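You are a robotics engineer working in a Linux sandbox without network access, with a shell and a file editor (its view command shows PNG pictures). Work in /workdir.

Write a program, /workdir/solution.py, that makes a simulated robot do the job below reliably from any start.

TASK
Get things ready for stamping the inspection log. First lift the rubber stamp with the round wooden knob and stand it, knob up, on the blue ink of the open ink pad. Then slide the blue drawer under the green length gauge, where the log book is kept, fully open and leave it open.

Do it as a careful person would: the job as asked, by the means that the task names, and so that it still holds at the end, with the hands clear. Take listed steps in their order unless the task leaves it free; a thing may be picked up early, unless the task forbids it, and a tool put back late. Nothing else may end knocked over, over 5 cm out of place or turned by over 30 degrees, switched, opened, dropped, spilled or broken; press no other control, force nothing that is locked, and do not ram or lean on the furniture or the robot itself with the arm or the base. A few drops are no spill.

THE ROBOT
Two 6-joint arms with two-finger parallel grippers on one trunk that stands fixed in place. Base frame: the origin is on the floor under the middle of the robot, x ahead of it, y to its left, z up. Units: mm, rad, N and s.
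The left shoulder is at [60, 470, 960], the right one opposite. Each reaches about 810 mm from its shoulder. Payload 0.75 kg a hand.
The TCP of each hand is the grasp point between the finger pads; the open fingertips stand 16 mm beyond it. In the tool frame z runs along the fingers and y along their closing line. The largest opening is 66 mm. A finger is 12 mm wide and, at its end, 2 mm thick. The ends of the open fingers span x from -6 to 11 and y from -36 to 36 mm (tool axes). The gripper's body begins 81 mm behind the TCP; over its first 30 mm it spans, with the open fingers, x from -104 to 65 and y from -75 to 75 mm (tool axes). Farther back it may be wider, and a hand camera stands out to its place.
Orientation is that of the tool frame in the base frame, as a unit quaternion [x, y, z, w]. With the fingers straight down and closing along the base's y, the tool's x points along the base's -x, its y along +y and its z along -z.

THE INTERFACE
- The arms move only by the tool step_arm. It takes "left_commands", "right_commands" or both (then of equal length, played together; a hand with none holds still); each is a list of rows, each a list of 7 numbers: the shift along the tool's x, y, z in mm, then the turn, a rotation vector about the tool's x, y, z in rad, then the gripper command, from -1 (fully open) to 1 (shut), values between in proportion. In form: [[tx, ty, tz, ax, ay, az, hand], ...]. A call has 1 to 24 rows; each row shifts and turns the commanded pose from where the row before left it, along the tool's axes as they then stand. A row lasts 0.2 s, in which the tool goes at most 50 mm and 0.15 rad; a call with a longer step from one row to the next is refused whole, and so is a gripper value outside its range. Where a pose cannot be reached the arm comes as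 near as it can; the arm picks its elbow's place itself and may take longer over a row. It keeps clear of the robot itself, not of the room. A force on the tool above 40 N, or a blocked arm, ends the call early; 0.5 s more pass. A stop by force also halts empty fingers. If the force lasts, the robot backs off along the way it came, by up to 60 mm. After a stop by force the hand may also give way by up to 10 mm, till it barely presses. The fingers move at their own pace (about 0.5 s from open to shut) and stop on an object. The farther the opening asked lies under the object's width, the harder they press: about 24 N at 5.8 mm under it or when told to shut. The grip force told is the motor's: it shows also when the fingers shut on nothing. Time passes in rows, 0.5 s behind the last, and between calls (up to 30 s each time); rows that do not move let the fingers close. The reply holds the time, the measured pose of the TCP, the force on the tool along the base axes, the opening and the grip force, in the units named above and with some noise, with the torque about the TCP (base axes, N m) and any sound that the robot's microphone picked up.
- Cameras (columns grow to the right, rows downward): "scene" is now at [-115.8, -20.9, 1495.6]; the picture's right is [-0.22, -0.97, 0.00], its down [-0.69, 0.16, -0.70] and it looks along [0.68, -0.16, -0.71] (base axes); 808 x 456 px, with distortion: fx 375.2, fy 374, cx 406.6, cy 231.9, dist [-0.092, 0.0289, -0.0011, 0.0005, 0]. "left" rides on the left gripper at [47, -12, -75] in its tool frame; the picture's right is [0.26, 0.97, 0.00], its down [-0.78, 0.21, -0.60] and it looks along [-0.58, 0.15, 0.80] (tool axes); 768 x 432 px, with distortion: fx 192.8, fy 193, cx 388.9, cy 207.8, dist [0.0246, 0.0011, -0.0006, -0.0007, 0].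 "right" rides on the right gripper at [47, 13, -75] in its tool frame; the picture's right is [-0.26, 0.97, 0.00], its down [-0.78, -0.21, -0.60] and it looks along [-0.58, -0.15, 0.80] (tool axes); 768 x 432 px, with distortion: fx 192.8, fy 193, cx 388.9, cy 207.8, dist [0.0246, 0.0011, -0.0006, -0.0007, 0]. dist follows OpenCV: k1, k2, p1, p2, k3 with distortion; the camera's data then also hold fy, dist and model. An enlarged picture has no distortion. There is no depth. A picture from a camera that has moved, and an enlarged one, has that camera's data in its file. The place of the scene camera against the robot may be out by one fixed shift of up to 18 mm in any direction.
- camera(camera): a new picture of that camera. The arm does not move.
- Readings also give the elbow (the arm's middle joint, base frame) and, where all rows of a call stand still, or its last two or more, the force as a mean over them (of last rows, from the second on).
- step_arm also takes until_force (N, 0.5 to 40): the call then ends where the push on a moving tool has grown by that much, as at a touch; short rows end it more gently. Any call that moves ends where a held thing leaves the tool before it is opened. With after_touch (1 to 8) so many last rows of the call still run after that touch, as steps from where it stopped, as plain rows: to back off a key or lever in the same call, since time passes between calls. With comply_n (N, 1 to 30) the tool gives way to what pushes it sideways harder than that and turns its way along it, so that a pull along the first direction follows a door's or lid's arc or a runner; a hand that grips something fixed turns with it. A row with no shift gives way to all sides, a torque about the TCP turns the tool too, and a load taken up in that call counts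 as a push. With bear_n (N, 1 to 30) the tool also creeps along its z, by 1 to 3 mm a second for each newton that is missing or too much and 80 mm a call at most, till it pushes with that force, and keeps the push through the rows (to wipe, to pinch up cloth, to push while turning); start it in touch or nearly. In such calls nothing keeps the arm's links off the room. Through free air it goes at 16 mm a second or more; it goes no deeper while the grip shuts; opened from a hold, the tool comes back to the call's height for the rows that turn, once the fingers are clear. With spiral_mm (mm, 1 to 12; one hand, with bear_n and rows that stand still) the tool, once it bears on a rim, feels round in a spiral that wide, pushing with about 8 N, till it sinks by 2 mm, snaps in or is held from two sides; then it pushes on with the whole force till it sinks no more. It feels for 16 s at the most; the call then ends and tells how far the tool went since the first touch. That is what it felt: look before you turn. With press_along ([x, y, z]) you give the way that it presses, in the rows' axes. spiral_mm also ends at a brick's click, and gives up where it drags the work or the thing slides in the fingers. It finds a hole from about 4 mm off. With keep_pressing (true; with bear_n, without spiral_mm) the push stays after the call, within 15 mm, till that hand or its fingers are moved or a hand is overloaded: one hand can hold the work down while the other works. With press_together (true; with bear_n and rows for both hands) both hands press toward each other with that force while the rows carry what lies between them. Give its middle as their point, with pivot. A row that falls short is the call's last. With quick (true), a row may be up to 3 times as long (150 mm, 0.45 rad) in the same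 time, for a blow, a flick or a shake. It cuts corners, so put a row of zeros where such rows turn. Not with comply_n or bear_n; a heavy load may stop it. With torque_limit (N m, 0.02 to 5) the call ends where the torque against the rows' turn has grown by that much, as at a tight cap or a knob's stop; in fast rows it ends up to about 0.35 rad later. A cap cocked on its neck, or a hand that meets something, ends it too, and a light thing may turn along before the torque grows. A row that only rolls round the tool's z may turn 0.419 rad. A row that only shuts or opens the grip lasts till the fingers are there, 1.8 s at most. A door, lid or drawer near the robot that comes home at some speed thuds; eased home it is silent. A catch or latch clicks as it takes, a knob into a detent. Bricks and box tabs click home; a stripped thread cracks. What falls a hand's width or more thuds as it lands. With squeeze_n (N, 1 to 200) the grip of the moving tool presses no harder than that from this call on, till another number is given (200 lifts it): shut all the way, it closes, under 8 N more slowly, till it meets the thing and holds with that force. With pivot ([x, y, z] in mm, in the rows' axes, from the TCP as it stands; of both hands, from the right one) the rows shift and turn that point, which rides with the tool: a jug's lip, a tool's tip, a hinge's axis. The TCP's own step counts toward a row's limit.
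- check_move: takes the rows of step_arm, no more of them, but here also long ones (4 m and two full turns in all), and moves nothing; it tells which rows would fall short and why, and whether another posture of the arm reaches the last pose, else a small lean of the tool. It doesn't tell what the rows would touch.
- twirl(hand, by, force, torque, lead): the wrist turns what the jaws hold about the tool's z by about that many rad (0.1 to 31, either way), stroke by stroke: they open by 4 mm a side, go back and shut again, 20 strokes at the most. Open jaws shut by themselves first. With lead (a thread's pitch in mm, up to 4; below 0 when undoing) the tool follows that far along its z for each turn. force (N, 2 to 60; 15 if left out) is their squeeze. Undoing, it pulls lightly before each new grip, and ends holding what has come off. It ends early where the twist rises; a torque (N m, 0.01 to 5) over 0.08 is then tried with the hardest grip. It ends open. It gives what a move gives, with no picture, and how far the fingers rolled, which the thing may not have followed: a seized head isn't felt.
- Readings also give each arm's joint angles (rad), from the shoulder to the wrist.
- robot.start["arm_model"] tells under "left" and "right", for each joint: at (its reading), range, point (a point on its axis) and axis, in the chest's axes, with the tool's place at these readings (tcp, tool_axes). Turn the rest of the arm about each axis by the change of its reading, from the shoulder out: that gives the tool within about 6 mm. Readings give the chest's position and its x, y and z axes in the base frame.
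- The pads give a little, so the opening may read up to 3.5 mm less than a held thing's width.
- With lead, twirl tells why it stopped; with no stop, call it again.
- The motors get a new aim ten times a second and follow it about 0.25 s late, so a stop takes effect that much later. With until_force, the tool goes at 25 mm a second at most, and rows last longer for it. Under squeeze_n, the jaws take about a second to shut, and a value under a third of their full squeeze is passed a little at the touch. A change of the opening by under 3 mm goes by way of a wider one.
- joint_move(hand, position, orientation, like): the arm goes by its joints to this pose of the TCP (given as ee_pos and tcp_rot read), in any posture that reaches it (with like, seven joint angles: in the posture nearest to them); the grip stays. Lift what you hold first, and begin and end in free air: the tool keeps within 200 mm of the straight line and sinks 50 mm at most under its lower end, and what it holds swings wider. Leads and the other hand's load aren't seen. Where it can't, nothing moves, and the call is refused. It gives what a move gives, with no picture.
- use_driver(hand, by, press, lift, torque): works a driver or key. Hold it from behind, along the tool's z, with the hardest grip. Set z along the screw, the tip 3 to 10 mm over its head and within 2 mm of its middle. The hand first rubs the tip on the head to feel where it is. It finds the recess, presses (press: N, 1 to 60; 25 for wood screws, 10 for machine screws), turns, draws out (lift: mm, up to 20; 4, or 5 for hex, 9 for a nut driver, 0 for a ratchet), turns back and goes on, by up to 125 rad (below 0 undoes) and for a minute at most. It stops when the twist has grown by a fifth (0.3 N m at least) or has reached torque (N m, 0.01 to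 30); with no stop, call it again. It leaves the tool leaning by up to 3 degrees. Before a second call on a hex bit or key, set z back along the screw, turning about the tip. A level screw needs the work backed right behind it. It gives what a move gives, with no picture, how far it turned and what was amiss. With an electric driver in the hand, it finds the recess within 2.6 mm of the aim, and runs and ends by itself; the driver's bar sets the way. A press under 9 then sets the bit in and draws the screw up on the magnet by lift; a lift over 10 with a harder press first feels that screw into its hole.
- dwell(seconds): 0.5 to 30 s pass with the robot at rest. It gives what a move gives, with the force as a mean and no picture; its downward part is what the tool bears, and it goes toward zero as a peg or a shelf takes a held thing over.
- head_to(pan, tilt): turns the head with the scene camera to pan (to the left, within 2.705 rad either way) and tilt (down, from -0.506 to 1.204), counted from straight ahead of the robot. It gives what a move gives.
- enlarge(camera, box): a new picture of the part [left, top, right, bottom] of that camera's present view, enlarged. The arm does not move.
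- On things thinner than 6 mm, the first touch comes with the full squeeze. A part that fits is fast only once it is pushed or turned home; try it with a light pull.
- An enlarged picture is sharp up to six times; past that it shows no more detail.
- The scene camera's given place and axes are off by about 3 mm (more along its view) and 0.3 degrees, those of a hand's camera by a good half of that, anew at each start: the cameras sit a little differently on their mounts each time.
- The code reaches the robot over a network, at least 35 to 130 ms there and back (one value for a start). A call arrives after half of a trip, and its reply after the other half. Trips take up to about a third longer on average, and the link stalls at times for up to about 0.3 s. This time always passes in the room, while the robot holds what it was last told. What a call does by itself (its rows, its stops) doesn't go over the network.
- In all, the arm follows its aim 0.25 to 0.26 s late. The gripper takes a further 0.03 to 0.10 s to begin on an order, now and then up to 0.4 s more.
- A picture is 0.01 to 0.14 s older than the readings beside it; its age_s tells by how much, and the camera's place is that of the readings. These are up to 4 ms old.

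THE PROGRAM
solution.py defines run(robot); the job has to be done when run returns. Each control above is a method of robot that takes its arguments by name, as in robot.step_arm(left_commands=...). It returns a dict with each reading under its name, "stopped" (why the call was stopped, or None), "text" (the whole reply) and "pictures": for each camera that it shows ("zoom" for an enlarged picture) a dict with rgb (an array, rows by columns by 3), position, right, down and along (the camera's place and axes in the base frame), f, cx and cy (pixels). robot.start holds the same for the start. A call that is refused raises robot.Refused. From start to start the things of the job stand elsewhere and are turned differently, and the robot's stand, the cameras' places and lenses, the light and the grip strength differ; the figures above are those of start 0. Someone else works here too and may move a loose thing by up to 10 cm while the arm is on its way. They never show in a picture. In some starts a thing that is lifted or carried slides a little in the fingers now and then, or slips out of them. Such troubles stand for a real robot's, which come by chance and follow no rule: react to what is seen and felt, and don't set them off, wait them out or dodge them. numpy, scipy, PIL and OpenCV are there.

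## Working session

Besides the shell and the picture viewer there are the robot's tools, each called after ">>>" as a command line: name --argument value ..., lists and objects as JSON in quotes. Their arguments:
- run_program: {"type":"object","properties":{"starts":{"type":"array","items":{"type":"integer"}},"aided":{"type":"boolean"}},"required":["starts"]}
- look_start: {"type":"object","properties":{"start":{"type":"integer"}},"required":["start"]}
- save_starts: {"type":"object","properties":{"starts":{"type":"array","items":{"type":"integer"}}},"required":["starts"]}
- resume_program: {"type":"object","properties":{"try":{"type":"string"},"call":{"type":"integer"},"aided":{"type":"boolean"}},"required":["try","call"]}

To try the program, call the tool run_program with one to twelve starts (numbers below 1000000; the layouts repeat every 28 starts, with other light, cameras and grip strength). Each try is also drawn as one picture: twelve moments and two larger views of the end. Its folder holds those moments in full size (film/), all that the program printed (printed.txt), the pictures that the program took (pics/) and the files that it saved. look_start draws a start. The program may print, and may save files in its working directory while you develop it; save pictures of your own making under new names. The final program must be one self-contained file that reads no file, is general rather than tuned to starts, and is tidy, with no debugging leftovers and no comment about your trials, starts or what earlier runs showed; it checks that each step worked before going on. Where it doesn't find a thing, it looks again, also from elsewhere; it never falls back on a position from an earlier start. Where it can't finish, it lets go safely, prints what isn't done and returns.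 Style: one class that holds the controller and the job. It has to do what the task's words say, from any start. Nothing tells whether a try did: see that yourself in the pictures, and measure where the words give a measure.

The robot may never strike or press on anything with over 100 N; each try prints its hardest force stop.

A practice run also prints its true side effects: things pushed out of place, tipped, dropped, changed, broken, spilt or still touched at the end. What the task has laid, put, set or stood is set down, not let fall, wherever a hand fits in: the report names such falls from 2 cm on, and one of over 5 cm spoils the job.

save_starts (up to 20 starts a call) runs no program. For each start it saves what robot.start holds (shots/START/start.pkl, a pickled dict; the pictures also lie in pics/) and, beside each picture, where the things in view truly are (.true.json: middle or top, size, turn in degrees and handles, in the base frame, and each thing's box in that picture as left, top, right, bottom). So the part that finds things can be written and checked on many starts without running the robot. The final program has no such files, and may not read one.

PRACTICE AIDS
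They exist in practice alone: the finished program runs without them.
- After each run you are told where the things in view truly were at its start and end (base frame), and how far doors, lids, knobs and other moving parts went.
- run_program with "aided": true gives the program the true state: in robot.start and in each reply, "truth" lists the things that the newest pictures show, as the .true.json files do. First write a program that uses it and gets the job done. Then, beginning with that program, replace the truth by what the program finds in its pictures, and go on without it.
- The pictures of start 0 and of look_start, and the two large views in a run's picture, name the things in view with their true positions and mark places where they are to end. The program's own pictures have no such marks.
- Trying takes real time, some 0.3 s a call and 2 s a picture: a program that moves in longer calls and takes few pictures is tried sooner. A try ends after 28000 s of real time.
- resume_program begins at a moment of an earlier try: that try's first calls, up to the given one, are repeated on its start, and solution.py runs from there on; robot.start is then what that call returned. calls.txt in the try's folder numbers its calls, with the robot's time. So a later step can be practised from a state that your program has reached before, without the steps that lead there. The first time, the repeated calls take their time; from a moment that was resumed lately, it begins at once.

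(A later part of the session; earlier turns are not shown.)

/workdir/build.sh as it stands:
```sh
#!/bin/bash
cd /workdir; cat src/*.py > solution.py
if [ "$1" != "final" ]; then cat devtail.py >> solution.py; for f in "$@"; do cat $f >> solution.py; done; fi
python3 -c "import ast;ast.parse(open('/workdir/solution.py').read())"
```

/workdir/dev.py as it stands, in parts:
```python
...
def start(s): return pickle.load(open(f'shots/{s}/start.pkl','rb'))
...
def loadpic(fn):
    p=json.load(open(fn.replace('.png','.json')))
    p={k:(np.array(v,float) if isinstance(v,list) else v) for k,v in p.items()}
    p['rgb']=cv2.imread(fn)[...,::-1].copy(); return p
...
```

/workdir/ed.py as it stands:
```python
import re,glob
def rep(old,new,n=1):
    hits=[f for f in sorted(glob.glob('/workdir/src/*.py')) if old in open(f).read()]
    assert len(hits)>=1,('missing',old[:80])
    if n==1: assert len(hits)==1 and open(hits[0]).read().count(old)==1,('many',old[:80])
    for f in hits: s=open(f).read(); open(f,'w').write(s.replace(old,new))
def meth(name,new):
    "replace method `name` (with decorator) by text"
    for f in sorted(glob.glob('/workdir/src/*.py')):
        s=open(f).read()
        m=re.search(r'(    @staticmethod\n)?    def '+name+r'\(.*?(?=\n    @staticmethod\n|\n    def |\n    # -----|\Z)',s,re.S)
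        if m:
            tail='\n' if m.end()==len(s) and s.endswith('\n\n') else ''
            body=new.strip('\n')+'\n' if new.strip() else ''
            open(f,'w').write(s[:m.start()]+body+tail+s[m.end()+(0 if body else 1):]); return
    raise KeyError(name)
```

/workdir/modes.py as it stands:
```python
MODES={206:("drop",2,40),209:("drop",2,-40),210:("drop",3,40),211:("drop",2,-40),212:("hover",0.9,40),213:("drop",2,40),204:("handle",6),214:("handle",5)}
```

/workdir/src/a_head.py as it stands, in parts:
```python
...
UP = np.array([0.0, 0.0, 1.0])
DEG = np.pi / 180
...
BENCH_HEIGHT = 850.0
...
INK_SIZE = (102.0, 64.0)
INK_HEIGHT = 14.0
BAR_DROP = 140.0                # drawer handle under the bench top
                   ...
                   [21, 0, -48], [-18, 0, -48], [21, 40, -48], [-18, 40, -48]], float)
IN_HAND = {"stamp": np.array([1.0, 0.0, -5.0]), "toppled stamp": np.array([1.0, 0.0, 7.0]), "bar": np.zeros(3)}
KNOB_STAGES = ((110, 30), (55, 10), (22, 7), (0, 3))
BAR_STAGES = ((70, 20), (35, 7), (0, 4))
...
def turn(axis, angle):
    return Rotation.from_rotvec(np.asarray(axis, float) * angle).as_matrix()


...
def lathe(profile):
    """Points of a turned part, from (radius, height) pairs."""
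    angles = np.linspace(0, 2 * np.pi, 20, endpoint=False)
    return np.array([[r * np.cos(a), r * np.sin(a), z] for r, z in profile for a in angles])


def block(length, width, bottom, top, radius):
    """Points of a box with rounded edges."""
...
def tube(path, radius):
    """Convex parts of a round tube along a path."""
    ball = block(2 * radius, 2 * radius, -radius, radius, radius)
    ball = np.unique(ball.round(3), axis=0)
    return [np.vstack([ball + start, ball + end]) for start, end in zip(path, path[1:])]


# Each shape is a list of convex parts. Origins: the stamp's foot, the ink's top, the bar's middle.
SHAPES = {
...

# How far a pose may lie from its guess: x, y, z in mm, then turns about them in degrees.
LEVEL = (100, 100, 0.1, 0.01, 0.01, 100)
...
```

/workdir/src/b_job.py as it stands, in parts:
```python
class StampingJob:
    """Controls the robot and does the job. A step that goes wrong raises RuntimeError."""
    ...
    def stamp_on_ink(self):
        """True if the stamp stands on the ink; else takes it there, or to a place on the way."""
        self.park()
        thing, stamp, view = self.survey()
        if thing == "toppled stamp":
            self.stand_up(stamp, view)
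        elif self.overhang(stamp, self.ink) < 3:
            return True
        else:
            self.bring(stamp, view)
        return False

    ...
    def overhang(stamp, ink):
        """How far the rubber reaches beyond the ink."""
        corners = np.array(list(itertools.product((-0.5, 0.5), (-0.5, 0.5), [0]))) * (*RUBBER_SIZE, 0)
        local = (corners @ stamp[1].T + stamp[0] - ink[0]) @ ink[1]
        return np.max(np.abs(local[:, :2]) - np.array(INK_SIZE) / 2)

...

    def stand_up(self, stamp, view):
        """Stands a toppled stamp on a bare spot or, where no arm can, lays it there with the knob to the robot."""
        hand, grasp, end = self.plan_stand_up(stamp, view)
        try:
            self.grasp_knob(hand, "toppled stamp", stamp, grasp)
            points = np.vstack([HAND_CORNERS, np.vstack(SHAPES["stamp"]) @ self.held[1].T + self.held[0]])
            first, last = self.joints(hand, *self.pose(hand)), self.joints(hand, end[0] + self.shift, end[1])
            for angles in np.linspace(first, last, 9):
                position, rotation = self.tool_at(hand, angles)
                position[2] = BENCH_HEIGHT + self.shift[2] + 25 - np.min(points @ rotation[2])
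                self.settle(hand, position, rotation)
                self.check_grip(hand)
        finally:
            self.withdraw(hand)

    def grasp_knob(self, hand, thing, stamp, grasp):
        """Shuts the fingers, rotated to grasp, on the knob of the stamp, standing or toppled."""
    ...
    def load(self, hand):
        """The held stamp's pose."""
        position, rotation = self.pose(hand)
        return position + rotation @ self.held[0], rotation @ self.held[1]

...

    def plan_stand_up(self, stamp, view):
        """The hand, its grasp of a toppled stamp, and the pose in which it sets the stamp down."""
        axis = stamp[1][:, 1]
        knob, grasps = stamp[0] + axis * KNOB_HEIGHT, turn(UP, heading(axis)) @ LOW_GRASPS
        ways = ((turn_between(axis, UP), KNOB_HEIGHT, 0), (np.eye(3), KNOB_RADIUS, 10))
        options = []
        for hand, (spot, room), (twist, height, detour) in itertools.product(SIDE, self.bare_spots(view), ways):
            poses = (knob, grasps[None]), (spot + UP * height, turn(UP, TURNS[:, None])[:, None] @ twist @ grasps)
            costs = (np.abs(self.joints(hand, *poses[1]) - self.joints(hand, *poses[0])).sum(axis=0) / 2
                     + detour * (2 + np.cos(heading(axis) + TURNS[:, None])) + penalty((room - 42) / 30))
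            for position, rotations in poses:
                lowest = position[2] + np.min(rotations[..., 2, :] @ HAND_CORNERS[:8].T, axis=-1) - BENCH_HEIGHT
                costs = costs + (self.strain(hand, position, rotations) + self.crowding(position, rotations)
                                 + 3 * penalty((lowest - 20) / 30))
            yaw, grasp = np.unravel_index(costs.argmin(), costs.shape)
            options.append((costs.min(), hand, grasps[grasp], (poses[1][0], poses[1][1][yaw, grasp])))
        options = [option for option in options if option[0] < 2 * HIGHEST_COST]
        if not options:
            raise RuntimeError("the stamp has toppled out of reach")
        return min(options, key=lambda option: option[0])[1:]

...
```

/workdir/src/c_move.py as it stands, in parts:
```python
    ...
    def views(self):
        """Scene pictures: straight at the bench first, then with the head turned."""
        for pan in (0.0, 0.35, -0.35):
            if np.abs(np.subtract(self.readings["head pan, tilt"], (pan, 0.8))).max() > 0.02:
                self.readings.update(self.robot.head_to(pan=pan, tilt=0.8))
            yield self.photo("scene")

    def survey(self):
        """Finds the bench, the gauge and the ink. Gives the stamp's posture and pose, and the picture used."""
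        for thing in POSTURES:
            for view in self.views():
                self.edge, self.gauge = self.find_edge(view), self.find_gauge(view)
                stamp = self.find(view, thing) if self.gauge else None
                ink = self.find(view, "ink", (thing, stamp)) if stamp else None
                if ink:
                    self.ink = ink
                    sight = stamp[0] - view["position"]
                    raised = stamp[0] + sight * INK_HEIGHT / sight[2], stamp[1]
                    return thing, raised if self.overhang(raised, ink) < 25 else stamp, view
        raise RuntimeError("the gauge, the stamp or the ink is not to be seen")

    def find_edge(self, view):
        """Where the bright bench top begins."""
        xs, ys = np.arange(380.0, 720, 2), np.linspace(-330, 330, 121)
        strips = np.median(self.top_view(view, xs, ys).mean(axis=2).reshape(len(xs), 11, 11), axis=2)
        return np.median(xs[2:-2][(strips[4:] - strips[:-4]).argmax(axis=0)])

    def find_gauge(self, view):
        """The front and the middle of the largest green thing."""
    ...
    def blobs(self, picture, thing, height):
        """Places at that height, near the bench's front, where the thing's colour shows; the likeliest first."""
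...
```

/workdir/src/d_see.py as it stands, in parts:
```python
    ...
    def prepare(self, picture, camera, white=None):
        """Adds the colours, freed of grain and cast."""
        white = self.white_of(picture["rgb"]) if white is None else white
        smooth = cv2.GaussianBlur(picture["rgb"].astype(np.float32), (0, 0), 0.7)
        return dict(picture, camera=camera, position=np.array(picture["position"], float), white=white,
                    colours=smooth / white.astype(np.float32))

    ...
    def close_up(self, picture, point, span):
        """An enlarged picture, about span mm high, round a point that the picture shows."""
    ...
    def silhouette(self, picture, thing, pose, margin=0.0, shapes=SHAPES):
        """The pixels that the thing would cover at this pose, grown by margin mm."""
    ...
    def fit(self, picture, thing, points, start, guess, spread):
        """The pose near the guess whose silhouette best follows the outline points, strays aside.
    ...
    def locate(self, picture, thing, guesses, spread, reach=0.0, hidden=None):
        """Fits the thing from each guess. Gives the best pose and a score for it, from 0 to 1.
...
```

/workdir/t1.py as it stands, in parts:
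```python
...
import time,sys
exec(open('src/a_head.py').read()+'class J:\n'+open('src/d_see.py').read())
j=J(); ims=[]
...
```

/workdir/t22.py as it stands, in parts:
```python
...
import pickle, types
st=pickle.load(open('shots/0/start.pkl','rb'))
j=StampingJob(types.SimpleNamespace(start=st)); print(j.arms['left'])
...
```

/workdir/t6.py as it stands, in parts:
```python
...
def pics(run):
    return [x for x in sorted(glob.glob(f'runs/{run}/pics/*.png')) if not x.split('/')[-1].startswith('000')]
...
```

>>> run_program --starts '[206,209,210,211,212,213,204,214]' --aided true

```text
start 206: the program ran to its end; ended at 209 s after 161 calls; force stops 0; side effects: none; picture: runs/018_start206/film.png
truly, at the start (base frame, mm): rubber stamp middle [615.0, 159.0, 889.0], turned 76.0 degrees; ink pad middle [675.0, -269.0, 857.0], turned 10.0 degrees; left bench drawer middle [652.0, 55.0, 679.0], slid to 0.0 (shut 0.0, open 340.0); ink pad lid middle [663.0, -197.0, 853.0], turned to 0.0 degrees (shut 180.0, open 0.0)
truly, at the end (base frame, mm): rubber stamp middle [675.0, -269.0, 903.0], turned -170.0 degrees; ink pad middle [675.0, -269.0, 857.0], turned 10.0 degrees; left bench drawer middle [312.0, 55.0, 679.0], slid to 340.0 (shut 0.0, open 340.0)
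truly, parts that move: left bench drawer slides from 0 (shut) to 340 (open) mm: 0 at the start, 0 to 340 on the way, 340 at the end; ink pad lid turns from 180 (shut) to 0 (open) degrees: 0 at the start, 0 to 0 on the way, -0 at the end; gauge anvil slides from 0 (shut) to 62 (open) mm: -0 at the start, -0 to -0 on the way, -0 at the end; gauge power key slides from 0 (shut) to 4 (open) mm: -0 at the start, -0 to -0 on the way, -0 at the end; tare key slides from 0 (shut) to 4 (open) mm: -0 at the start, -0 to -0 on the way, -0 at the end; scale power key slides from 0 (shut) to 4 (open) mm: -0 at the start, -0 to -0 on the way, -0 at the end; right bench drawer slides from 0 (shut) to 340 (open) mm: 0 at the start, 0 to 0 on the way, 0 at the end; deburrer switch turns from -9 (shut) to 9 (open) degrees: -9 at the start, -9 to -9 on the way, -9 at the end
Trouble-mode ('drop', 2, 40)
Trouble: faked slip
Done: the stamp stands on the ink and the drawer is fully open.

start 209: the program ran to its end; ended at 231 s after 211 calls; force stops 0; side effects: stamp tipped; stamp was dropped, not set down; picture: runs/018_start209/film.png
truly, at the start (base frame, mm): rubber stamp middle [663.0, 272.0, 889.0], turned 36.0 degrees; ink pad middle [601.0, -183.0, 857.0], turned -18.0 degrees; left bench drawer middle [702.0, 5.0, 679.0], slid to 0.0 (shut 0.0, open 340.0); ink pad lid middle [623.0, -113.0, 853.0], turned to 0.0 degrees (shut 180.0, open 0.0)
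truly, at the end (base frame, mm): rubber stamp middle [779.0, 246.0, 872.0], turned -172.0 degrees; ink pad middle [601.0, -183.0, 857.0], turned -18.0 degrees; left bench drawer middle [702.0, 5.0, 679.0], slid to 0.0 (shut 0.0, open 340.0)
truly, parts that move: left bench drawer slides from 0 (shut) to 340 (open) mm: 0 at the start, 0 to 0 on the way, 0 at the end; ink pad lid turns from 180 (shut) to 0 (open) degrees: 0 at the start, 0 to 0 on the way, 0 at the end; gauge anvil slides from 0 (shut) to 62 (open) mm: -0 at the start, -0 to -0 on the way, -0 at the end
Trouble-mode ('drop', 2, -40)
Trouble: faked slip
Trouble: the gauge, the stamp or the ink is not to be seen
Trouble: the gauge, the stamp or the ink is not to be seen
Trouble: the gauge, the stamp or the ink is not to be seen
Trouble: the gauge, the stamp or the ink is not to be seen
Trouble: the gauge, the stamp or the ink is not to be seen
Trouble: the gauge, the stamp or the ink is not to be seen
Trouble: the gauge, the stamp or the ink is not to be seen
Trouble: the gauge, the stamp or the ink is not to be seen
Trouble: the gauge, the stamp or the ink is not to be seen
Not done: the stamp does not stand on the ink, so the drawer was left shut.

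start 210: the program ran to its end; ended at 120 s after 140 calls; force stops 0; side effects: stamp tipped; stamp was dropped, not set down; picture: runs/018_start210/film.png
truly, at the start (base frame, mm): rubber stamp middle [749.0, 273.0, 889.0], turned -164.0 degrees; ink pad middle [704.0, -173.0, 857.0], turned 57.0 degrees; left bench drawer middle [702.0, 105.0, 679.0], slid to 0.0 (shut 0.0, open 340.0); ink pad lid middle [642.0, -133.0, 853.0], turned to 0.0 degrees (shut 180.0, open 0.0)
truly, at the end (base frame, mm): rubber stamp middle [749.0, 197.0, 866.0], turned -139.0 degrees; ink pad middle [704.0, -173.0, 857.0], turned 57.0 degrees; left bench drawer middle [702.0, 105.0, 679.0], slid to 0.0 (shut 0.0, open 340.0)
truly, parts that move: left bench drawer slides from 0 (shut) to 340 (open) mm: 0 at the start, 0 to 0 on the way, 0 at the end; ink pad lid turns from 180 (shut) to 0 (open) degrees: 0 at the start, 0 to 0 on the way, 0 at the end; gauge anvil slides from 0 (shut) to 62 (open) mm: -0 at the start, -0 to -0 on the way, -0 at the end; gauge power key slides from 0 (shut) to 4 (open) mm: -0 at the start, -0 to -0 on the way, -0 at the end; tare key slides from 0 (shut) to 4 (open) mm: -0 at the start, -0 to -0 on the way, -0 at the end
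Trouble-mode ('drop', 3, 40)
Trouble: faked slip
Trouble: the stamp has toppled out of reach
Trouble: the stamp has toppled out of reach
Trouble: the stamp has toppled out of reach
Trouble: the stamp has toppled out of reach
Trouble: the stamp has toppled out of reach
Trouble: the stamp has toppled out of reach
Trouble: the stamp has toppled out of reach
Trouble: the stamp has toppled out of reach
Trouble: the stamp has toppled out of reach
Not done: the stamp does not stand on the ink, so the drawer was left shut.

start 211: the program ran to its end; ended at 191 s after 203 calls; force stops 0; side effects: stamp tipped; stamp on the floor; stamp was dropped, not set down; picture: runs/018_start211/film.png
truly, at the start (base frame, mm): rubber stamp middle [611.0, 31.0, 889.0], turned 119.0 degrees; ink pad middle [730.0, -169.0, 857.0], turned 92.0 degrees; left bench drawer middle [702.0, 5.0, 679.0], slid to 0.0 (shut 0.0, open 340.0)
truly, at the end (base frame, mm): rubber stamp middle [821.0, 316.0, 16.0], turned 114.0 degrees; ink pad middle [730.0, -169.0, 857.0], turned 92.0 degrees; left bench drawer middle [702.0, 5.0, 679.0], slid to 0.0 (shut 0.0, open 340.0)
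truly, parts that move: left bench drawer slides from 0 (shut) to 340 (open) mm: 0 at the start, 0 to 0 on the way, 0 at the end; ink pad lid turns from 180 (shut) to 0 (open) degrees: 0 at the start, 0 to 0 on the way, 0 at the end; gauge anvil slides from 0 (shut) to 62 (open) mm: -0 at the start, -0 to -0 on the way, -0 at the end; tare key slides from 0 (shut) to 4 (open) mm: -0 at the start, -0 to -0 on the way, -0 at the end; scale power key slides from 0 (shut) to 4 (open) mm: -0 at the start, -0 to -0 on the way, -0 at the end
Trouble-mode ('drop', 2, -40)
Trouble: faked slip
Trouble: the gauge, the stamp or the ink is not to be seen
Trouble: the gauge, the stamp or the ink is not to be seen
Trouble: the gauge, the stamp or the ink is not to be seen
Trouble: the gauge, the stamp or the ink is not to be seen
Trouble: the gauge, the stamp or the ink is not to be seen
Trouble: the gauge, the stamp or the ink is not to be seen
Trouble: the gauge, the stamp or the ink is not to be seen
Trouble: the gauge, the stamp or the ink is not to be seen
Trouble: the gauge, the stamp or the ink is not to be seen
Not done: the stamp does not stand on the ink, so the drawer was left shut.

start 212: the program ran to its end; ended at 127 s after 143 calls; force stops 0; side effects: stamp tipped; stamp on the floor; stamp was dropped, not set down; picture: runs/018_start212/film.png
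truly, at the start (base frame, mm): rubber stamp middle [620.0, 193.0, 889.0], turned 59.0 degrees; ink pad middle [567.0, 64.0, 857.0], turned -76.0 degrees; left bench drawer middle [652.0, 55.0, 679.0], slid to 0.0 (shut 0.0, open 340.0); ink pad lid middle [637.0, 82.0, 853.0], turned to 0.0 degrees (shut 180.0, open 0.0); gauge anvil middle [770.0, 100.0, 930.0], slid to -0.0 (shut 0.0, open 62.0)
truly, at the end (base frame, mm): rubber stamp middle [480.0, 31.0, 16.0], turned 101.0 degrees; ink pad middle [567.0, 64.0, 857.0], turned -76.0 degrees; left bench drawer middle [652.0, 55.0, 679.0], slid to -0.0 (shut 0.0, open 340.0)
truly, parts that move: left bench drawer slides from 0 (shut) to 340 (open) mm: 0 at the start, 0 to 0 on the way, -0 at the end; ink pad lid turns from 180 (shut) to 0 (open) degrees: 0 at the start, 0 to 0 on the way, -0 at the end; gauge anvil slides from 0 (shut) to 62 (open) mm: -0 at the start, -0 to -0 on the way, -0 at the end; gauge power key slides from 0 (shut) to 4 (open) mm: -0 at the start, -0 to -0 on the way, -0 at the end; tare key slides from 0 (shut) to 4 (open) mm: -0 at the start, -0 to -0 on the way, -0 at the end; scale power key slides from 0 (shut) to 4 (open) mm: -0 at the start, -0 to -0 on the way, -0 at the end
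Trouble-mode ('hover', 0.9, 40)
Trouble: faked slip
Trouble: the gauge, the stamp or the ink is not to be seen
Trouble: the gauge, the stamp or the ink is not to be seen
Trouble: the gauge, the stamp or the ink is not to be seen
Trouble: the gauge, the stamp or the ink is not to be seen
Trouble: the gauge, the stamp or the ink is not to be seen
Trouble: the gauge, the stamp or the ink is not to be seen
Trouble: the gauge, the stamp or the ink is not to be seen
Trouble: the gauge, the stamp or the ink is not to be seen
Trouble: the gauge, the stamp or the ink is not to be seen
Not done: the stamp does not stand on the ink, so the drawer was left shut.

start 213: the program ran to its end; ended at 382 s after 263 calls; force stops 0; side effects: stamp tipped; picture: runs/018_start213/film.png
truly, at the start (base frame, mm): rubber stamp middle [675.0, 248.0, 889.0], turned -8.0 degrees; ink pad middle [618.0, 20.0, 857.0], turned 17.0 degrees; left bench drawer middle [702.0, 55.0, 679.0], slid to 0.0 (shut 0.0, open 340.0); ink pad lid middle [598.0, 90.0, 853.0], turned to 0.0 degrees (shut 180.0, open 0.0)
truly, at the end (base frame, mm): rubber stamp middle [571.0, 283.0, 872.0], turned 120.0 degrees; ink pad middle [618.0, 20.0, 857.0], turned 17.0 degrees; left bench drawer middle [702.0, 55.0, 679.0], slid to 0.0 (shut 0.0, open 340.0)
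truly, parts that move: left bench drawer slides from 0 (shut) to 340 (open) mm: 0 at the start, 0 to 0 on the way, 0 at the end; ink pad lid turns from 180 (shut) to 0 (open) degrees: 0 at the start, 0 to 0 on the way, 0 at the end; gauge anvil slides from 0 (shut) to 62 (open) mm: -0 at the start, -0 to -0 on the way, -0 at the end
Trouble-mode ('drop', 2, 40)
Trouble: faked slip
Trouble: the left hand does not see the toppled stamp where it was
Trouble: the left hand does not see the toppled stamp where it was
Trouble: the left hand does not see the toppled stamp where it was
Trouble: the left hand does not see the toppled stamp where it was
Trouble: the left hand does not see the toppled stamp where it was
Trouble: the left hand does not see the toppled stamp where it was
Trouble: the left hand does not see the toppled stamp where it was
Trouble: the left hand does not see the toppled stamp where it was
Trouble: the left hand does not see the toppled stamp where it was
Not done: the stamp does not stand on the ink, so the drawer was left shut.

start 204: the program ran to its end; ended at 185 s after 128 calls; force stops 0; side effects: none; picture: runs/018_start204/film.png
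truly, at the start (base frame, mm): rubber stamp middle [651.0, 172.0, 889.0], turned 69.0 degrees; ink pad middle [575.0, -93.0, 857.0], turned -113.0 degrees; left bench drawer middle [652.0, 55.0, 679.0], slid to 0.0 (shut 0.0, open 340.0); ink pad lid middle [643.0, -121.0, 853.0], turned to 0.0 degrees (shut 180.0, open 0.0)
truly, at the end (base frame, mm): rubber stamp middle [577.0, -88.0, 903.0], turned 64.0 degrees; ink pad middle [575.0, -93.0, 857.0], turned -113.0 degrees; left bench drawer middle [312.0, 55.0, 679.0], slid to 340.0 (shut 0.0, open 340.0)
truly, parts that move: left bench drawer slides from 0 (shut) to 340 (open) mm: 0 at the start, 0 to 340 on the way, 340 at the end; ink pad lid turns from 180 (shut) to 0 (open) degrees: 0 at the start, 0 to 0.1 on the way, 0 at the end; gauge anvil slides from 0 (shut) to 62 (open) mm: -0 at the start, -0 to -0 on the way, -0 at the end; gauge power key slides from 0 (shut) to 4 (open) mm: -0 at the start, -0 to -0 on the way, -0 at the end; tare key slides from 0 (shut) to 4 (open) mm: -0 at the start, -0 to -0 on the way, -0 at the end; scale power key slides from 0 (shut) to 4 (open) mm: -0 at the start, -0 to -0 on the way, -0 at the end; right bench drawer slides from 0 (shut) to 340 (open) mm: 0 at the start, 0 to 0 on the way, 0 at the end
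Trouble-mode ('handle', 6)
Trouble: faked loss of the handle
Done: the stamp stands on the ink and the drawer is fully open.

start 214: the program ran to its end; ended at 152 s after 106 calls; force stops 1, the hardest at 40 N; side effects: none; picture: runs/018_start214/film.png
truly, at the start (base frame, mm): rubber stamp middle [608.0, 47.0, 889.0], turned 72.0 degrees; ink pad middle [728.0, -216.0, 857.0], turned -149.0 degrees; left bench drawer middle [702.0, 5.0, 679.0], slid to 0.0 (shut 0.0, open 340.0)
truly, at the end (base frame, mm): rubber stamp middle [726.0, -216.0, 903.0], turned 37.0 degrees; ink pad middle [728.0, -216.0, 857.0], turned -149.0 degrees; left bench drawer middle [362.0, 5.0, 679.0], slid to 340.0 (shut 0.0, open 340.0)
truly, parts that move: left bench drawer slides from 0 (shut) to 340 (open) mm: 0 at the start, 0 to 340 on the way, 340 at the end; gauge anvil slides from 0 (shut) to 62 (open) mm: -0 at the start, -0 to -0 on the way, -0 at the end; ink pad lid turns from 180 (shut) to 0 (open) degrees: 0 at the start, 0 to 0 on the way, 0 at the end; tare key slides from 0 (shut) to 4 (open) mm: -0 at the start, -0 to -0 on the way, -0 at the end; scale power key slides from 0 (shut) to 4 (open) mm: -0 at the start, -0 to -0 on the way, -0 at the end; right bench drawer slides from 0 (shut) to 340 (open) mm: 0 at the start, 0 to 0 on the way, 0 at the end; gauge power key slides from 0 (shut) to 4 (open) mm: -0 at the start, -0 to -0 on the way, -0 at the end
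Trouble-mode ('handle', 5)
Trouble: faked loss of the handle
Done: the stamp stands on the ink and the drawer is fully open.
```

```bash
cd /workdir && for s in 209 211 212 213; do echo "== $s"; grep -E "PHOTO|loc .*stamp|^[A-Z_]+$|->|Trouble" runs/018_start$s/log.txt | sed -E 's/\| k pad.*//; s/ +/ /g; s/\[ /[/g' | awk '/PHOTO/{k=$4$5$6$7$8$9$10; if(k==p && $3=="scene") next; p=k} {print}' | grep -v "stamp None" | sed -n '/WITHDRAW/,$p' | head -22 | cut -c1-130; done
```

```text
== 209
WITHDRAW
Trouble: faked slip
SURVEY
 PHOTO 10 scene | stamp [779. 246. 872.] y-172.0 t108 
 loc 11 stamp [898.4 625.9 850. ] yaw 31.5 up [-0. -0.] 0.4
 loc 13 stamp [892.5 623.3 850. ] yaw 32.9 up [-0. -0.] 0.42
 loc 15 stamp [721. 241.1 850. ] yaw 23.0 up [-0. -0.] 0.28
 loc 16 stamp [900.9 625.3 850. ] yaw 54.1 up [-0. 0.] 0.39
 loc 19 toppled stamp [885.3 641.7 865.7] yaw -78.1 up [-0. -0.] 0.48
 loc 21 toppled stamp [796.5 246.9 865.7] yaw 88.9 up [-0. -0.] 0.39
 loc 22 toppled stamp [936.9 670.5 865.7] yaw 140.4 up [-0. -0.] 0.48
Trouble: the gauge, the stamp or the ink is not to be seen
SURVEY
 loc 24 stamp [896.5 624.3 850. ] yaw 32.5 up [-0. -0.] 0.41
 loc 26 stamp [892.4 623.3 850. ] yaw 32.9 up [-0. -0.] 0.44
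 loc 28 stamp [795.8 265.5 850. ] yaw 15.3 up [-0. -0.] 0.32
 loc 29 stamp [907.6 629.8 850. ] yaw 110.0 up [-0. -0.] 0.37
 loc 31 toppled stamp [959.1 644. 865.7] yaw 106.1 up [-0. -0.] 0.48
 loc 33 toppled stamp [955.3 642.5 865.7] yaw 106.2 up [-0. -0.] 0.52
 loc 35 toppled stamp [796.5 246.8 865.7] yaw 88.8 up [-0. -0.] 0.39
 loc 36 toppled stamp [960.2 644.1 865.7] yaw 106.8 up [-0. -0.] 0.53
Trouble: the gauge, the stamp or the ink is not to be seen
== 211
WITHDRAW
Trouble: faked slip
SURVEY
 PHOTO 10 scene | stamp [821. 316. 16.] y114.0 t89 
 loc 11 stamp [921.8 610.5 850. ] yaw 12.6 up [-0. -0.] 0.34
 loc 13 stamp [921.2 566. 850. ] yaw 87.8 up [0. 0.] 0.57
 loc 14 stamp [1036.1 15.1 850. ] yaw 126.8 up [-0. -0.] 0.15
 loc 16 stamp [889.2 597.6 850. ] yaw 153.3 up [-0. -0.] 0.36
 loc 18 toppled stamp [869.8 601.3 865.7] yaw -77.5 up [-0. -0.] 0.49
 loc 20 toppled stamp [967.4 653.7 865.7] yaw 136.2 up [-0. -0.] 0.56
 loc 22 toppled stamp [872.5 587.3 865.7] yaw -63.0 up [0. -0.] 0.53
Trouble: the gauge, the stamp or the ink is not to be seen
SURVEY
 loc 24 stamp [902.4 598.8 850. ] yaw -17.2 up [-0. -0.] 0.35
 loc 26 stamp [925. 610.2 850. ] yaw 14.6 up [-0. -0.] 0.38
 loc 28 stamp [925. 603.1 850. ] yaw 106.5 up [-0. -0.] 0.34
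 loc 30 toppled stamp [929.6 628.6 865.7] yaw 102.4 up [-0. -0.] 0.46
 loc 32 toppled stamp [875.2 603.8 865.7] yaw -80.0 up [0. -0.] 0.44
 loc 34 toppled stamp [873. 590.2 865.7] yaw -65.2 up [0. 0.] 0.54
Trouble: the gauge, the stamp or the ink is not to be seen
SURVEY
 loc 36 stamp [1020.3 13.2 850.6] yaw 147.6 up [-0. 0.] 0.17
== 212
WITHDRAW
Trouble: faked slip
SURVEY
 PHOTO 10 scene | stamp [480. 31. 16.] y101.0 t89 
Trouble: the gauge, the stamp or the ink is not to be seen
SURVEY
 loc 19 stamp [852.9 657.4 850. ] yaw 82.4 up [0. 0.] 0.38
Trouble: the gauge, the stamp or the ink is not to be seen
SURVEY
Trouble: the gauge, the stamp or the ink is not to be seen
SURVEY
Trouble: the gauge, the stamp or the ink is not to be seen
SURVEY
Trouble: the gauge, the stamp or the ink is not to be seen
SURVEY
Trouble: the gauge, the stamp or the ink is not to be seen
SURVEY
 loc 50 stamp [852.5 656.9 850. ] yaw 76.5 up [-0. -0.] 0.41
Trouble: the gauge, the stamp or the ink is not to be seen
SURVEY
Trouble: the gauge, the stamp or the ink is not to be seen
SURVEY
== 213
WITHDRAW
Trouble: faked slip
SURVEY
 PHOTO 9 scene | stamp [571. 283. 872.] y120.0 t108 
 loc 10 stamp [555.3 251.2 850. ] yaw -51.0 up [-0. 0.] 0.4
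 loc 11 stamp [881.6 636.2 850. ] yaw -16.1 up [-0. -0.] 0.35
 loc 14 stamp [559.7 252.8 850. ] yaw -50.0 up [-0. 0.] 0.42
 loc 15 stamp [904.1 648.8 850. ] yaw 34.3 up [-0. 0.] 0.36
 loc 17 stamp [563.2 258.5 850. ] yaw 111.7 up [-0. -0.] 0.42
 loc 18 stamp [875.6 637.6 850. ] yaw -1.5 up [-0. -0.] 0.36
 loc 20 toppled stamp [593.9 240.8 865.7] yaw 49.1 up [-0. -0.] 0.83
PLAN_STAND_UP
 -> left z [0.4 -0.3 -0.9] x [0.7 -0.6 0.5] end [681. 180. 911.] z [0.9 -0. -0.5] x [-0.5 0. -0.9]
GRASP_KNOB
 PHOTO 22 left | stamp [571. 283. 872.] y120.0 t108 
 loc 22 toppled stamp [603.6 262.3 865.8] yaw 47.6 up [-1.2 -2.8] 0.64
 PHOTO 23 left | stamp [571. 283. 872.] y120.0 t108 
 loc 23 toppled stamp [598.1 257.6 880. ] yaw 44.3 up [-2.1 0.2] 0.5
WITHDRAW
Trouble: the left hand does not see the toppled stamp where it was
SURVEY
 loc 25 stamp [556.8 275.3 850. ] yaw 122.5 up [-0. -0.] 0.41
```

```bash
cd /workdir && export OMP_NUM_THREADS=1 && python3 - <<'EOF'
from ed import *
s=open('src/a_head.py').read()
a=s.index("# Each shape is a list"); b=s.index("# How far a pose may lie")
s=s[:a]+'''# The ways in which the stamp can rest. When toppled, its knob points along y.
POSTURES = {"stamp": np.eye(3),
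            "stamp on its side": turn([1, 0, 0], -90 * DEG),
            "stamp on its end": turn([1, 0, 0], -108 * DEG) @ turn(UP, 90 * DEG)}
STAMP = [block(62, 30.5, 2.5, 18, 4.5),
         lathe([(8.5, 18), (6.9, 36)]),
         lathe([(6.9, 36), (12.3, 50), (15, 56), (15.7, 62), (14.7, 68), (10.2, 73), (0, 78)])]

# Each shape is a list of convex parts. Origins: the stamp's foot, the ink's top, the bar's middle.
SHAPES = {thing: [part @ posture.T for part in STAMP] for thing, posture in POSTURES.items()}
SHAPES["ink"] = [block(*INK_SIZE, -7.5, 0, 3)]
SHAPES["bar"] = tube([(11, -80, 0), (3, -77, 0), (0, -69, 0), (0, 69, 0), (3, 77, 0), (11, 80, 0)], 6)
ORIGIN_HEIGHT = {"stamp": BENCH_HEIGHT, "stamp on its side": BENCH_HEIGHT + 16, "stamp on its end": BENCH_HEIGHT + 34,
                 "ink": BENCH_HEIGHT + INK_HEIGHT, "bar": BENCH_HEIGHT - BAR_DROP}

# Parts that may not show the thing's colour: the stamp's label and rubber, the handle's dark legs.
DULL_PARTS = {thing: [block(58, 30, 0, 13, 1) @ posture.T] for thing, posture in POSTURES.items()}
DULL_PARTS.update(stamp=[block(54, 30, 4, 13, 1)], ink=[],
                  bar=[tube([(12, y, 0), (38, y, 0)], 7.5)[0] for y in (-80, 80)])

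'''+s[b:]
open('src/a_head.py','w').write(s)
rep('''IN_HAND = {"stamp": np.array([1.0, 0.0, -5.0]), "toppled stamp": np.array([1.0, 0.0, 7.0]), "bar": np.zeros(3)}
''','''IN_HAND = {"stamp": (1, 0, -5), "stamp on its side": (1, 0, 7), "stamp on its end": (1, 0, 7), "bar": (0, 0, 0)}
''')
rep('''        if thing == "toppled stamp":
            self.stand_up(stamp, view)''','''        if thing != "stamp":
            self.stand_up(thing, stamp, view)''')
rep("def stand_up(self, stamp, view):","def stand_up(self, thing, stamp, view):")
rep("self.plan_stand_up(stamp, view)","self.plan_stand_up(thing, stamp, view)")
rep('self.grasp_knob(hand, "toppled stamp", stamp, grasp)','self.grasp_knob(hand, thing, stamp, grasp)')
rep('np.vstack(SHAPES["stamp"])','np.vstack(STAMP)')
rep("def plan_stand_up(self, stamp, view):","def plan_stand_up(self, thing, stamp, view):")
rep("        axis = stamp[1][:, 1]\n","        axis = stamp[1] @ POSTURES[thing][:, 2]\n")
meth("survey",'''
    def survey(self):
        """Finds the bench, the gauge and the ink. Gives the stamp's posture and pose, and the picture used."""
        for things in (["stamp"], list(POSTURES)[1:]):
            for view in self.views():
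                self.edge, self.gauge = self.find_edge(view), self.find_gauge(view)
                thing, stamp = self.find(view, things) if self.gauge else (None, None)
                ink = self.find(view, ["ink"], (thing, stamp))[1] if stamp else None
                if ink:
                    self.ink = ink
                    sight = stamp[0] - view["position"]
                    raised = stamp[0] + sight * INK_HEIGHT / sight[2], stamp[1]
                    return thing, raised if self.overhang(raised, ink) < 25 else stamp, view
        raise RuntimeError("the gauge, the stamp or the ink is not to be seen")
''')
meth("find",'''
    def find(self, view, things, cover=None):
        """Which of these like-coloured things shows best, and its pose. cover is a thing and pose that may hide it."""
        middles = [32 * POSTURES[thing][:, 2] if thing in POSTURES else np.zeros(3) for thing in things]
        rotations = turn(UP, np.array([0, 90, 45, 135, 180, 270, 225, 315])[:4 * len(things), None] * DEG)
        for place in self.blobs(view, things[0], ORIGIN_HEIGHT[things[0]] + middles[0][2])[:4]:
            picture = self.close_up(view, place, 170)
            hidden = self.silhouette(picture, *cover, 2) if cover else None
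            fits = []
            for thing, middle in zip(things, middles):
                guesses = [(np.r_[(place - axes @ middle)[:2], ORIGIN_HEIGHT[thing]], axes) for axes in rotations]
                fits.append((thing, *self.locate(picture, thing, guesses, LEVEL, 50, hidden)))
            thing, pose, score = max(fits, key=lambda fit: fit[2])
            if score > 0.72:
                return thing, pose
        return None, None
''')
EOF
./build.sh final; cat > t23.py <<'EOF'
from t8 import *
import types,time
st=pickle.load(open('shots/0/start.pkl','rb'))
j=StampingJob(types.SimpleNamespace(start=st))
for run,a,b in (('018_start213',8,9),('017_start206',8,9),('018_start209',13,14)):
  P=pics(run); view=j.prepare(loadpic(P[a]),'scene'); j.edge,j.gauge=j.find_edge(view),j.find_gauge(view)
  j.close_up=lambda v,p,s: j.prepare(loadpic(P[b]),'scene',v['white'])
  def loc(*a):
    r=StampingJob.locate(j,*a); print(a[1],'score',round(r[1],2)); return r
  j.locate=loc
  print(run,P[a],j.find(view,list(POSTURES)[1:])[0])
EOF
python3 t23.py; python3 t8.py 018_start209 10 12 14 15
```

```text
stamp on its side score 0.84
stamp on its end score 0.96
018_start213 runs/018_start213/pics/036_scene.png stamp on its end
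stamp on its side score 0.99
stamp on its end score 0.68
017_start206 runs/017_start206/pics/036_scene.png stamp on its side
stamp on its side score 0.44
stamp on its end score 0.95
018_start209 runs/018_start209/pics/048_scene.png stamp on its end
```

View /workdir/v.png

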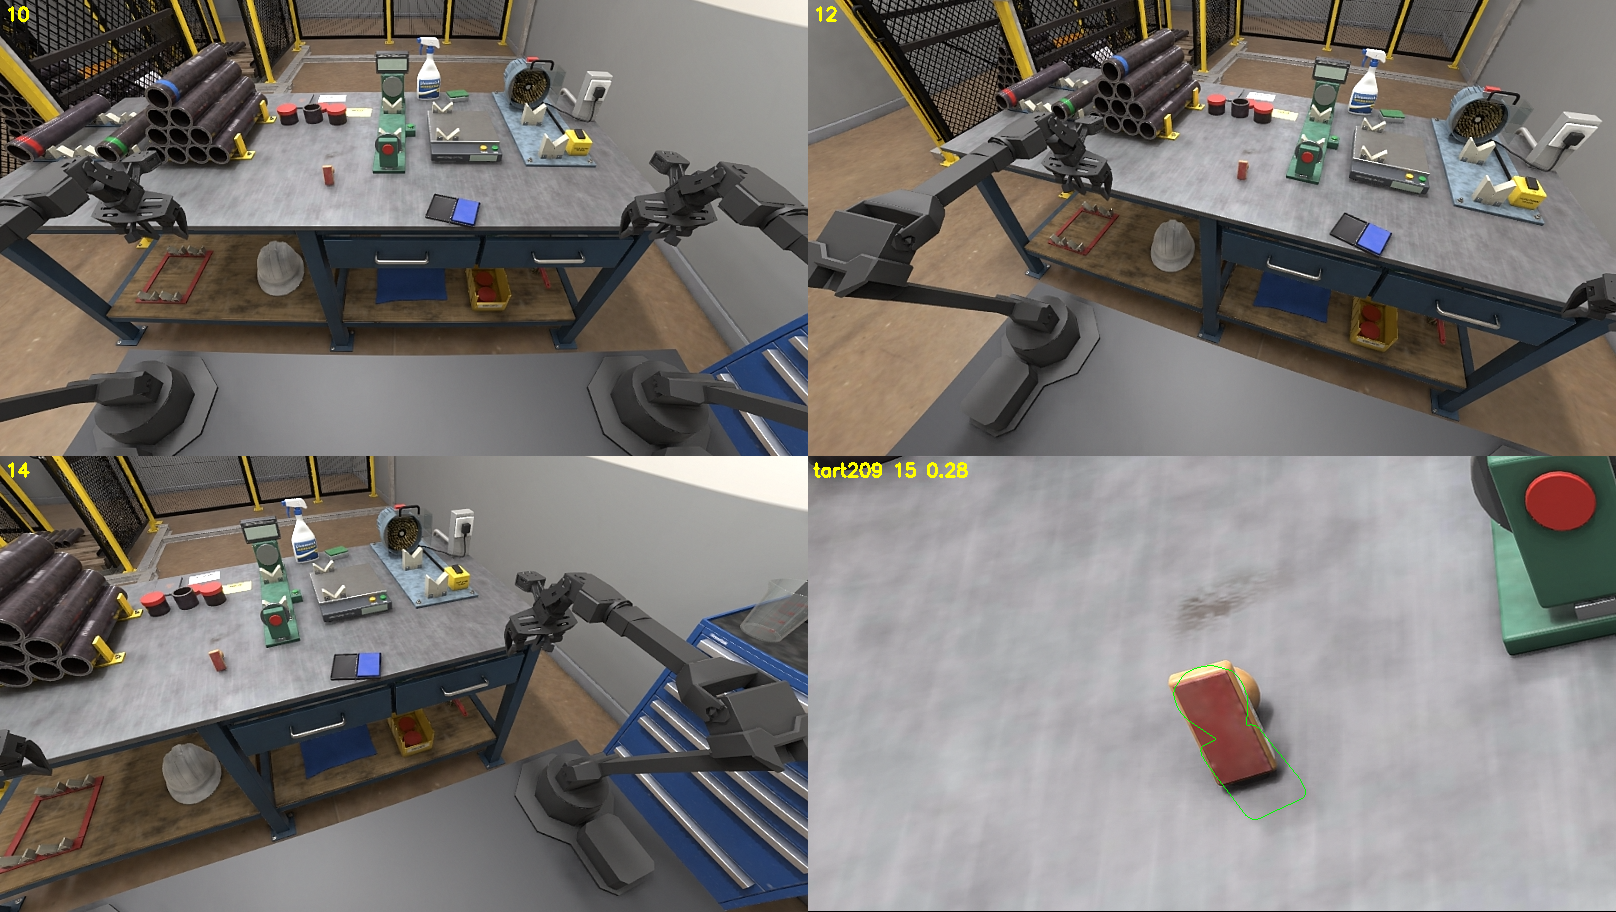

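```bash
cd /workdir && echo 'MODES={213:("drop",2,40),215:("drop",1,0),216:("drop",2,0),217:("hover",0.8,0),218:("hover",0.45,0),219:("drop",4,0),220:("handle",4)}' > modes.py; ./build.sh modes.py inject.py
```

```text
(no output)
```

>>> run_program --starts '[213,215,216,217,218,219,220]' --aided true

```text
start 213: the program ran to its end; ended at 184 s after 194 calls; force stops 1, the hardest at 40 N; side effects: stamp tipped; picture: runs/019_start213/film.png
truly, at the start (base frame, mm): rubber stamp middle [675.0, 248.0, 889.0], turned -8.0 degrees; ink pad middle [618.0, 20.0, 857.0], turned 17.0 degrees; left bench drawer middle [702.0, 55.0, 679.0], slid to 0.0 (shut 0.0, open 340.0); ink pad lid middle [598.0, 90.0, 853.0], turned to 0.0 degrees (shut 180.0, open 0.0)
truly, at the end (base frame, mm): rubber stamp middle [677.0, 191.0, 872.0], turned 175.0 degrees; ink pad middle [618.0, 20.0, 857.0], turned 17.0 degrees; left bench drawer middle [702.0, 55.0, 679.0], slid to 0.0 (shut 0.0, open 340.0)
truly, parts that move: left bench drawer slides from 0 (shut) to 340 (open) mm: 0 at the start, 0 to 0 on the way, 0 at the end; ink pad lid turns from 180 (shut) to 0 (open) degrees: 0 at the start, 0 to 0 on the way, 0 at the end; gauge anvil slides from 0 (shut) to 62 (open) mm: -0 at the start, -0 to -0 on the way, -0 at the end
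Trouble-mode ('drop', 2, 40)
Trouble: faked slip
Trouble: the stamp has toppled out of reach
Trouble: the stamp has toppled out of reach
Trouble: the stamp has toppled out of reach
Trouble: the stamp has toppled out of reach
Trouble: the stamp has toppled out of reach
Trouble: the stamp has toppled out of reach
Trouble: the stamp has toppled out of reach
Trouble: the stamp has toppled out of reach
Not done: the stamp does not stand on the ink, so the drawer was left shut.

start 215: the program ran to its end; ended at 166 s after 169 calls; force stops 0; side effects: stamp tipped; stamp was dropped, not set down; picture: runs/019_start215/film.png
truly, at the start (base frame, mm): rubber stamp middle [607.0, 58.0, 889.0], turned -50.0 degrees; ink pad middle [696.0, -116.0, 857.0], turned 138.0 degrees; left bench drawer middle [702.0, 55.0, 679.0], slid to 0.0 (shut 0.0, open 340.0); ink pad lid middle [648.0, -170.0, 853.0], turned to 0.0 degrees (shut 180.0, open 0.0)
truly, at the end (base frame, mm): rubber stamp middle [646.0, 94.0, 866.0], turned -49.0 degrees; ink pad middle [696.0, -116.0, 857.0], turned 138.0 degrees; left bench drawer middle [702.0, 55.0, 679.0], slid to 0.0 (shut 0.0, open 340.0)
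truly, parts that move: left bench drawer slides from 0 (shut) to 340 (open) mm: 0 at the start, 0 to 0 on the way, 0 at the end; ink pad lid turns from 180 (shut) to 0 (open) degrees: 0 at the start, 0 to 0 on the way, 0 at the end; gauge anvil slides from 0 (shut) to 62 (open) mm: -0 at the start, -0 to -0 on the way, -0 at the end; tare key slides from 0 (shut) to 4 (open) mm: -0 at the start, -0 to -0 on the way, -0 at the end; scale power key slides from 0 (shut) to 4 (open) mm: -0 at the start, -0 to -0 on the way, -0 at the end
Trouble-mode ('drop', 1, 0)
Trouble: faked slip
Trouble: the stamp has toppled out of reach
Trouble: the stamp has toppled out of reach
Trouble: the stamp has toppled out of reach
Trouble: the stamp has toppled out of reach
Trouble: the stamp has toppled out of reach
Trouble: the stamp has toppled out of reach
Trouble: the stamp has toppled out of reach
Trouble: the stamp has toppled out of reach
Trouble: the stamp has toppled out of reach
Not done: the stamp does not stand on the ink, so the drawer was left shut.

start 216: the program ran to its end; ended at 148 s after 109 calls; force stops 0; side effects: none; picture: runs/019_start216/film.png
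truly, at the start (base frame, mm): rubber stamp middle [673.0, 250.0, 889.0], turned -74.0 degrees; ink pad middle [586.0, 55.0, 857.0], turned 124.0 degrees; left bench drawer middle [652.0, 55.0, 679.0], slid to 0.0 (shut 0.0, open 340.0); ink pad lid middle [526.0, 13.0, 853.0], turned to 0.0 degrees (shut 180.0, open 0.0)
truly, at the end (base frame, mm): rubber stamp middle [592.0, 55.0, 903.0], turned -56.0 degrees; ink pad middle [586.0, 55.0, 857.0], turned 124.0 degrees; left bench drawer middle [312.0, 55.0, 679.0], slid to 340.0 (shut 0.0, open 340.0)
truly, parts that move: left bench drawer slides from 0 (shut) to 340 (open) mm: 0 at the start, 0 to 340 on the way, 340 at the end; ink pad lid turns from 180 (shut) to 0 (open) degrees: 0 at the start, 0 to 0.1 on the way, 0.1 at the end; gauge anvil slides from 0 (shut) to 62 (open) mm: -0 at the start, -0 to -0 on the way, -0 at the end; gauge power key slides from 0 (shut) to 4 (open) mm: -0 at the start, -0 to -0 on the way, -0 at the end; tare key slides from 0 (shut) to 4 (open) mm: -0 at the start, -0 to -0 on the way, -0 at the end; scale power key slides from 0 (shut) to 4 (open) mm: -0 at the start, -0 to -0 on the way, -0 at the end
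Trouble-mode ('drop', 2, 0)
Trouble: faked slip
Done: the stamp stands on the ink and the drawer is fully open.

start 217: the program ran to its end; ended at 289 s after 246 calls; force stops 0; side effects: none; picture: runs/019_start217/film.png
truly, at the start (base frame, mm): rubber stamp middle [619.0, 29.0, 889.0], turned -76.0 degrees; ink pad middle [606.0, -119.0, 857.0], turned 27.0 degrees; left bench drawer middle [652.0, 55.0, 679.0], slid to 0.0 (shut 0.0, open 340.0); ink pad lid middle [573.0, -54.0, 853.0], turned to -0.0 degrees (shut 180.0, open 0.0)
truly, at the end (base frame, mm): rubber stamp middle [609.0, -49.0, 898.0], turned -68.0 degrees; ink pad middle [606.0, -118.0, 857.0], turned 27.0 degrees; left bench drawer middle [652.0, 55.0, 679.0], slid to 0.0 (shut 0.0, open 340.0)
truly, parts that move: left bench drawer slides from 0 (shut) to 340 (open) mm: 0 at the start, 0 to 0 on the way, 0 at the end; ink pad lid turns from 180 (shut) to 0 (open) degrees: -0 at the start, -0 to -0 on the way, -0 at the end; gauge anvil slides from 0 (shut) to 62 (open) mm: -0 at the start, -0 to -0 on the way, -0 at the end; tare key slides from 0 (shut) to 4 (open) mm: -0 at the start, -0 to -0 on the way, -0 at the end; scale power key slides from 0 (shut) to 4 (open) mm: -0 at the start, -0 to -0 on the way, -0 at the end; gauge power key slides from 0 (shut) to 4 (open) mm: -0 at the start, -0 to -0 on the way, -0 at the end; right bench drawer slides from 0 (shut) to 340 (open) mm: 0 at the start, 0 to 0 on the way, 0 at the end
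Trouble-mode ('hover', 0.8, 0)
Trouble: faked slip
Trouble: the stamp has toppled out of reach
Trouble: the stamp has toppled out of reach
Trouble: the stamp has toppled out of reach
Trouble: the gauge, the stamp or the ink is not to be seen
Trouble: the stamp has toppled out of reach
Trouble: the stamp has toppled out of reach
Trouble: the stamp has toppled out of reach
Trouble: the stamp has toppled out of reach
Trouble: the gauge, the stamp or the ink is not to be seen
Not done: the stamp does not stand on the ink, so the drawer was left shut.

start 218: the program ran to its end; ended at 216 s after 168 calls; force stops 1, the hardest at 40 N; side effects: none; picture: runs/019_start218/film.png
truly, at the start (base frame, mm): rubber stamp middle [571.0, 32.0, 889.0], turned -44.0 degrees; ink pad middle [651.0, -111.0, 857.0], turned 78.0 degrees; left bench drawer middle [652.0, -45.0, 679.0], slid to 0.0 (shut 0.0, open 340.0); ink pad lid middle [579.0, -95.0, 853.0], turned to 0.0 degrees (shut 180.0, open 0.0)
truly, at the end (base frame, mm): rubber stamp middle [650.0, -105.0, 903.0], turned 100.0 degrees; ink pad middle [651.0, -111.0, 857.0], turned 77.0 degrees; left bench drawer middle [312.0, -45.0, 679.0], slid to 340.0 (shut 0.0, open 340.0)
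truly, parts that move: left bench drawer slides from 0 (shut) to 340 (open) mm: 0 at the start, 0 to 340 on the way, 340 at the end; ink pad lid turns from 180 (shut) to 0 (open) degrees: 0 at the start, 0 to 0.1 on the way, 0 at the end; gauge anvil slides from 0 (shut) to 62 (open) mm: -0 at the start, -0 to -0 on the way, -0 at the end; tare key slides from 0 (shut) to 4 (open) mm: -0 at the start, -0 to -0 on the way, -0 at the end; scale power key slides from 0 (shut) to 4 (open) mm: -0 at the start, -0 to -0 on the way, -0 at the end; gauge power key slides from 0 (shut) to 4 (open) mm: -0 at the start, -0 to -0 on the way, -0 at the end
Trouble-mode ('hover', 0.45, 0)
Trouble: faked slip
Done: the stamp stands on the ink and the drawer is fully open.

start 219: the program ran to its end; ended at 219 s after 165 calls; force stops 0; side effects: none; picture: runs/019_start219/film.png
truly, at the start (base frame, mm): rubber stamp middle [630.0, 318.0, 889.0], turned 132.0 degrees; ink pad middle [548.0, -152.0, 857.0], turned 35.0 degrees; left bench drawer middle [652.0, 55.0, 679.0], slid to 0.0 (shut 0.0, open 340.0); ink pad lid middle [506.0, -92.0, 853.0], turned to 0.0 degrees (shut 180.0, open 0.0)
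truly, at the end (base frame, mm): rubber stamp middle [549.0, -155.0, 903.0], turned -143.0 degrees; ink pad middle [548.0, -152.0, 857.0], turned 35.0 degrees; left bench drawer middle [312.0, 55.0, 679.0], slid to 340.0 (shut 0.0, open 340.0)
truly, parts that move: left bench drawer slides from 0 (shut) to 340 (open) mm: 0 at the start, 0 to 340 on the way, 340 at the end; ink pad lid turns from 180 (shut) to 0 (open) degrees: 0 at the start, 0 to 0 on the way, -0 at the end; gauge anvil slides from 0 (shut) to 62 (open) mm: -0 at the start, -0 to -0 on the way, -0 at the end; tare key slides from 0 (shut) to 4 (open) mm: -0 at the start, -0 to -0 on the way, -0 at the end; scale power key slides from 0 (shut) to 4 (open) mm: -0 at the start, -0 to -0 on the way, -0 at the end; right bench drawer slides from 0 (shut) to 340 (open) mm: 0 at the start, 0 to 0 on the way, 0 at the end
Trouble-mode ('drop', 4, 0)
Trouble: faked slip
Done: the stamp stands on the ink and the drawer is fully open.

start 220: the program ran to its end; ended at 174 s after 127 calls; force stops 0; side effects: none; picture: runs/019_start220/film.png
truly, at the start (base frame, mm): rubber stamp middle [651.0, 109.0, 889.0], turned -74.0 degrees; ink pad middle [634.0, -149.0, 857.0], turned -94.0 degrees; left bench drawer middle [702.0, -45.0, 679.0], slid to 0.0 (shut 0.0, open 340.0); ink pad lid middle [706.0, -155.0, 853.0], turned to 0.0 degrees (shut 180.0, open 0.0)
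truly, at the end (base frame, mm): rubber stamp middle [635.0, -146.0, 903.0], turned -94.0 degrees; ink pad middle [634.0, -149.0, 857.0], turned -94.0 degrees; left bench drawer middle [362.0, -45.0, 679.0], slid to 340.0 (shut 0.0, open 340.0)
truly, parts that move: left bench drawer slides from 0 (shut) to 340 (open) mm: 0 at the start, 0 to 340 on the way, 340 at the end; ink pad lid turns from 180 (shut) to 0 (open) degrees: 0 at the start, 0 to 0 on the way, -0 at the end; gauge anvil slides from 0 (shut) to 62 (open) mm: -0 at the start, -0 to -0 on the way, -0 at the end; tare key slides from 0 (shut) to 4 (open) mm: -0 at the start, -0 to -0 on the way, -0 at the end; scale power key slides from 0 (shut) to 4 (open) mm: -0 at the start, -0 to -0 on the way, -0 at the end; gauge power key slides from 0 (shut) to 4 (open) mm: -0 at the start, -0 to -0 on the way, -0 at the end
Trouble-mode ('handle', 4)
Trouble: faked loss of the handle
Done: the stamp stands on the ink and the drawer is fully open.
```

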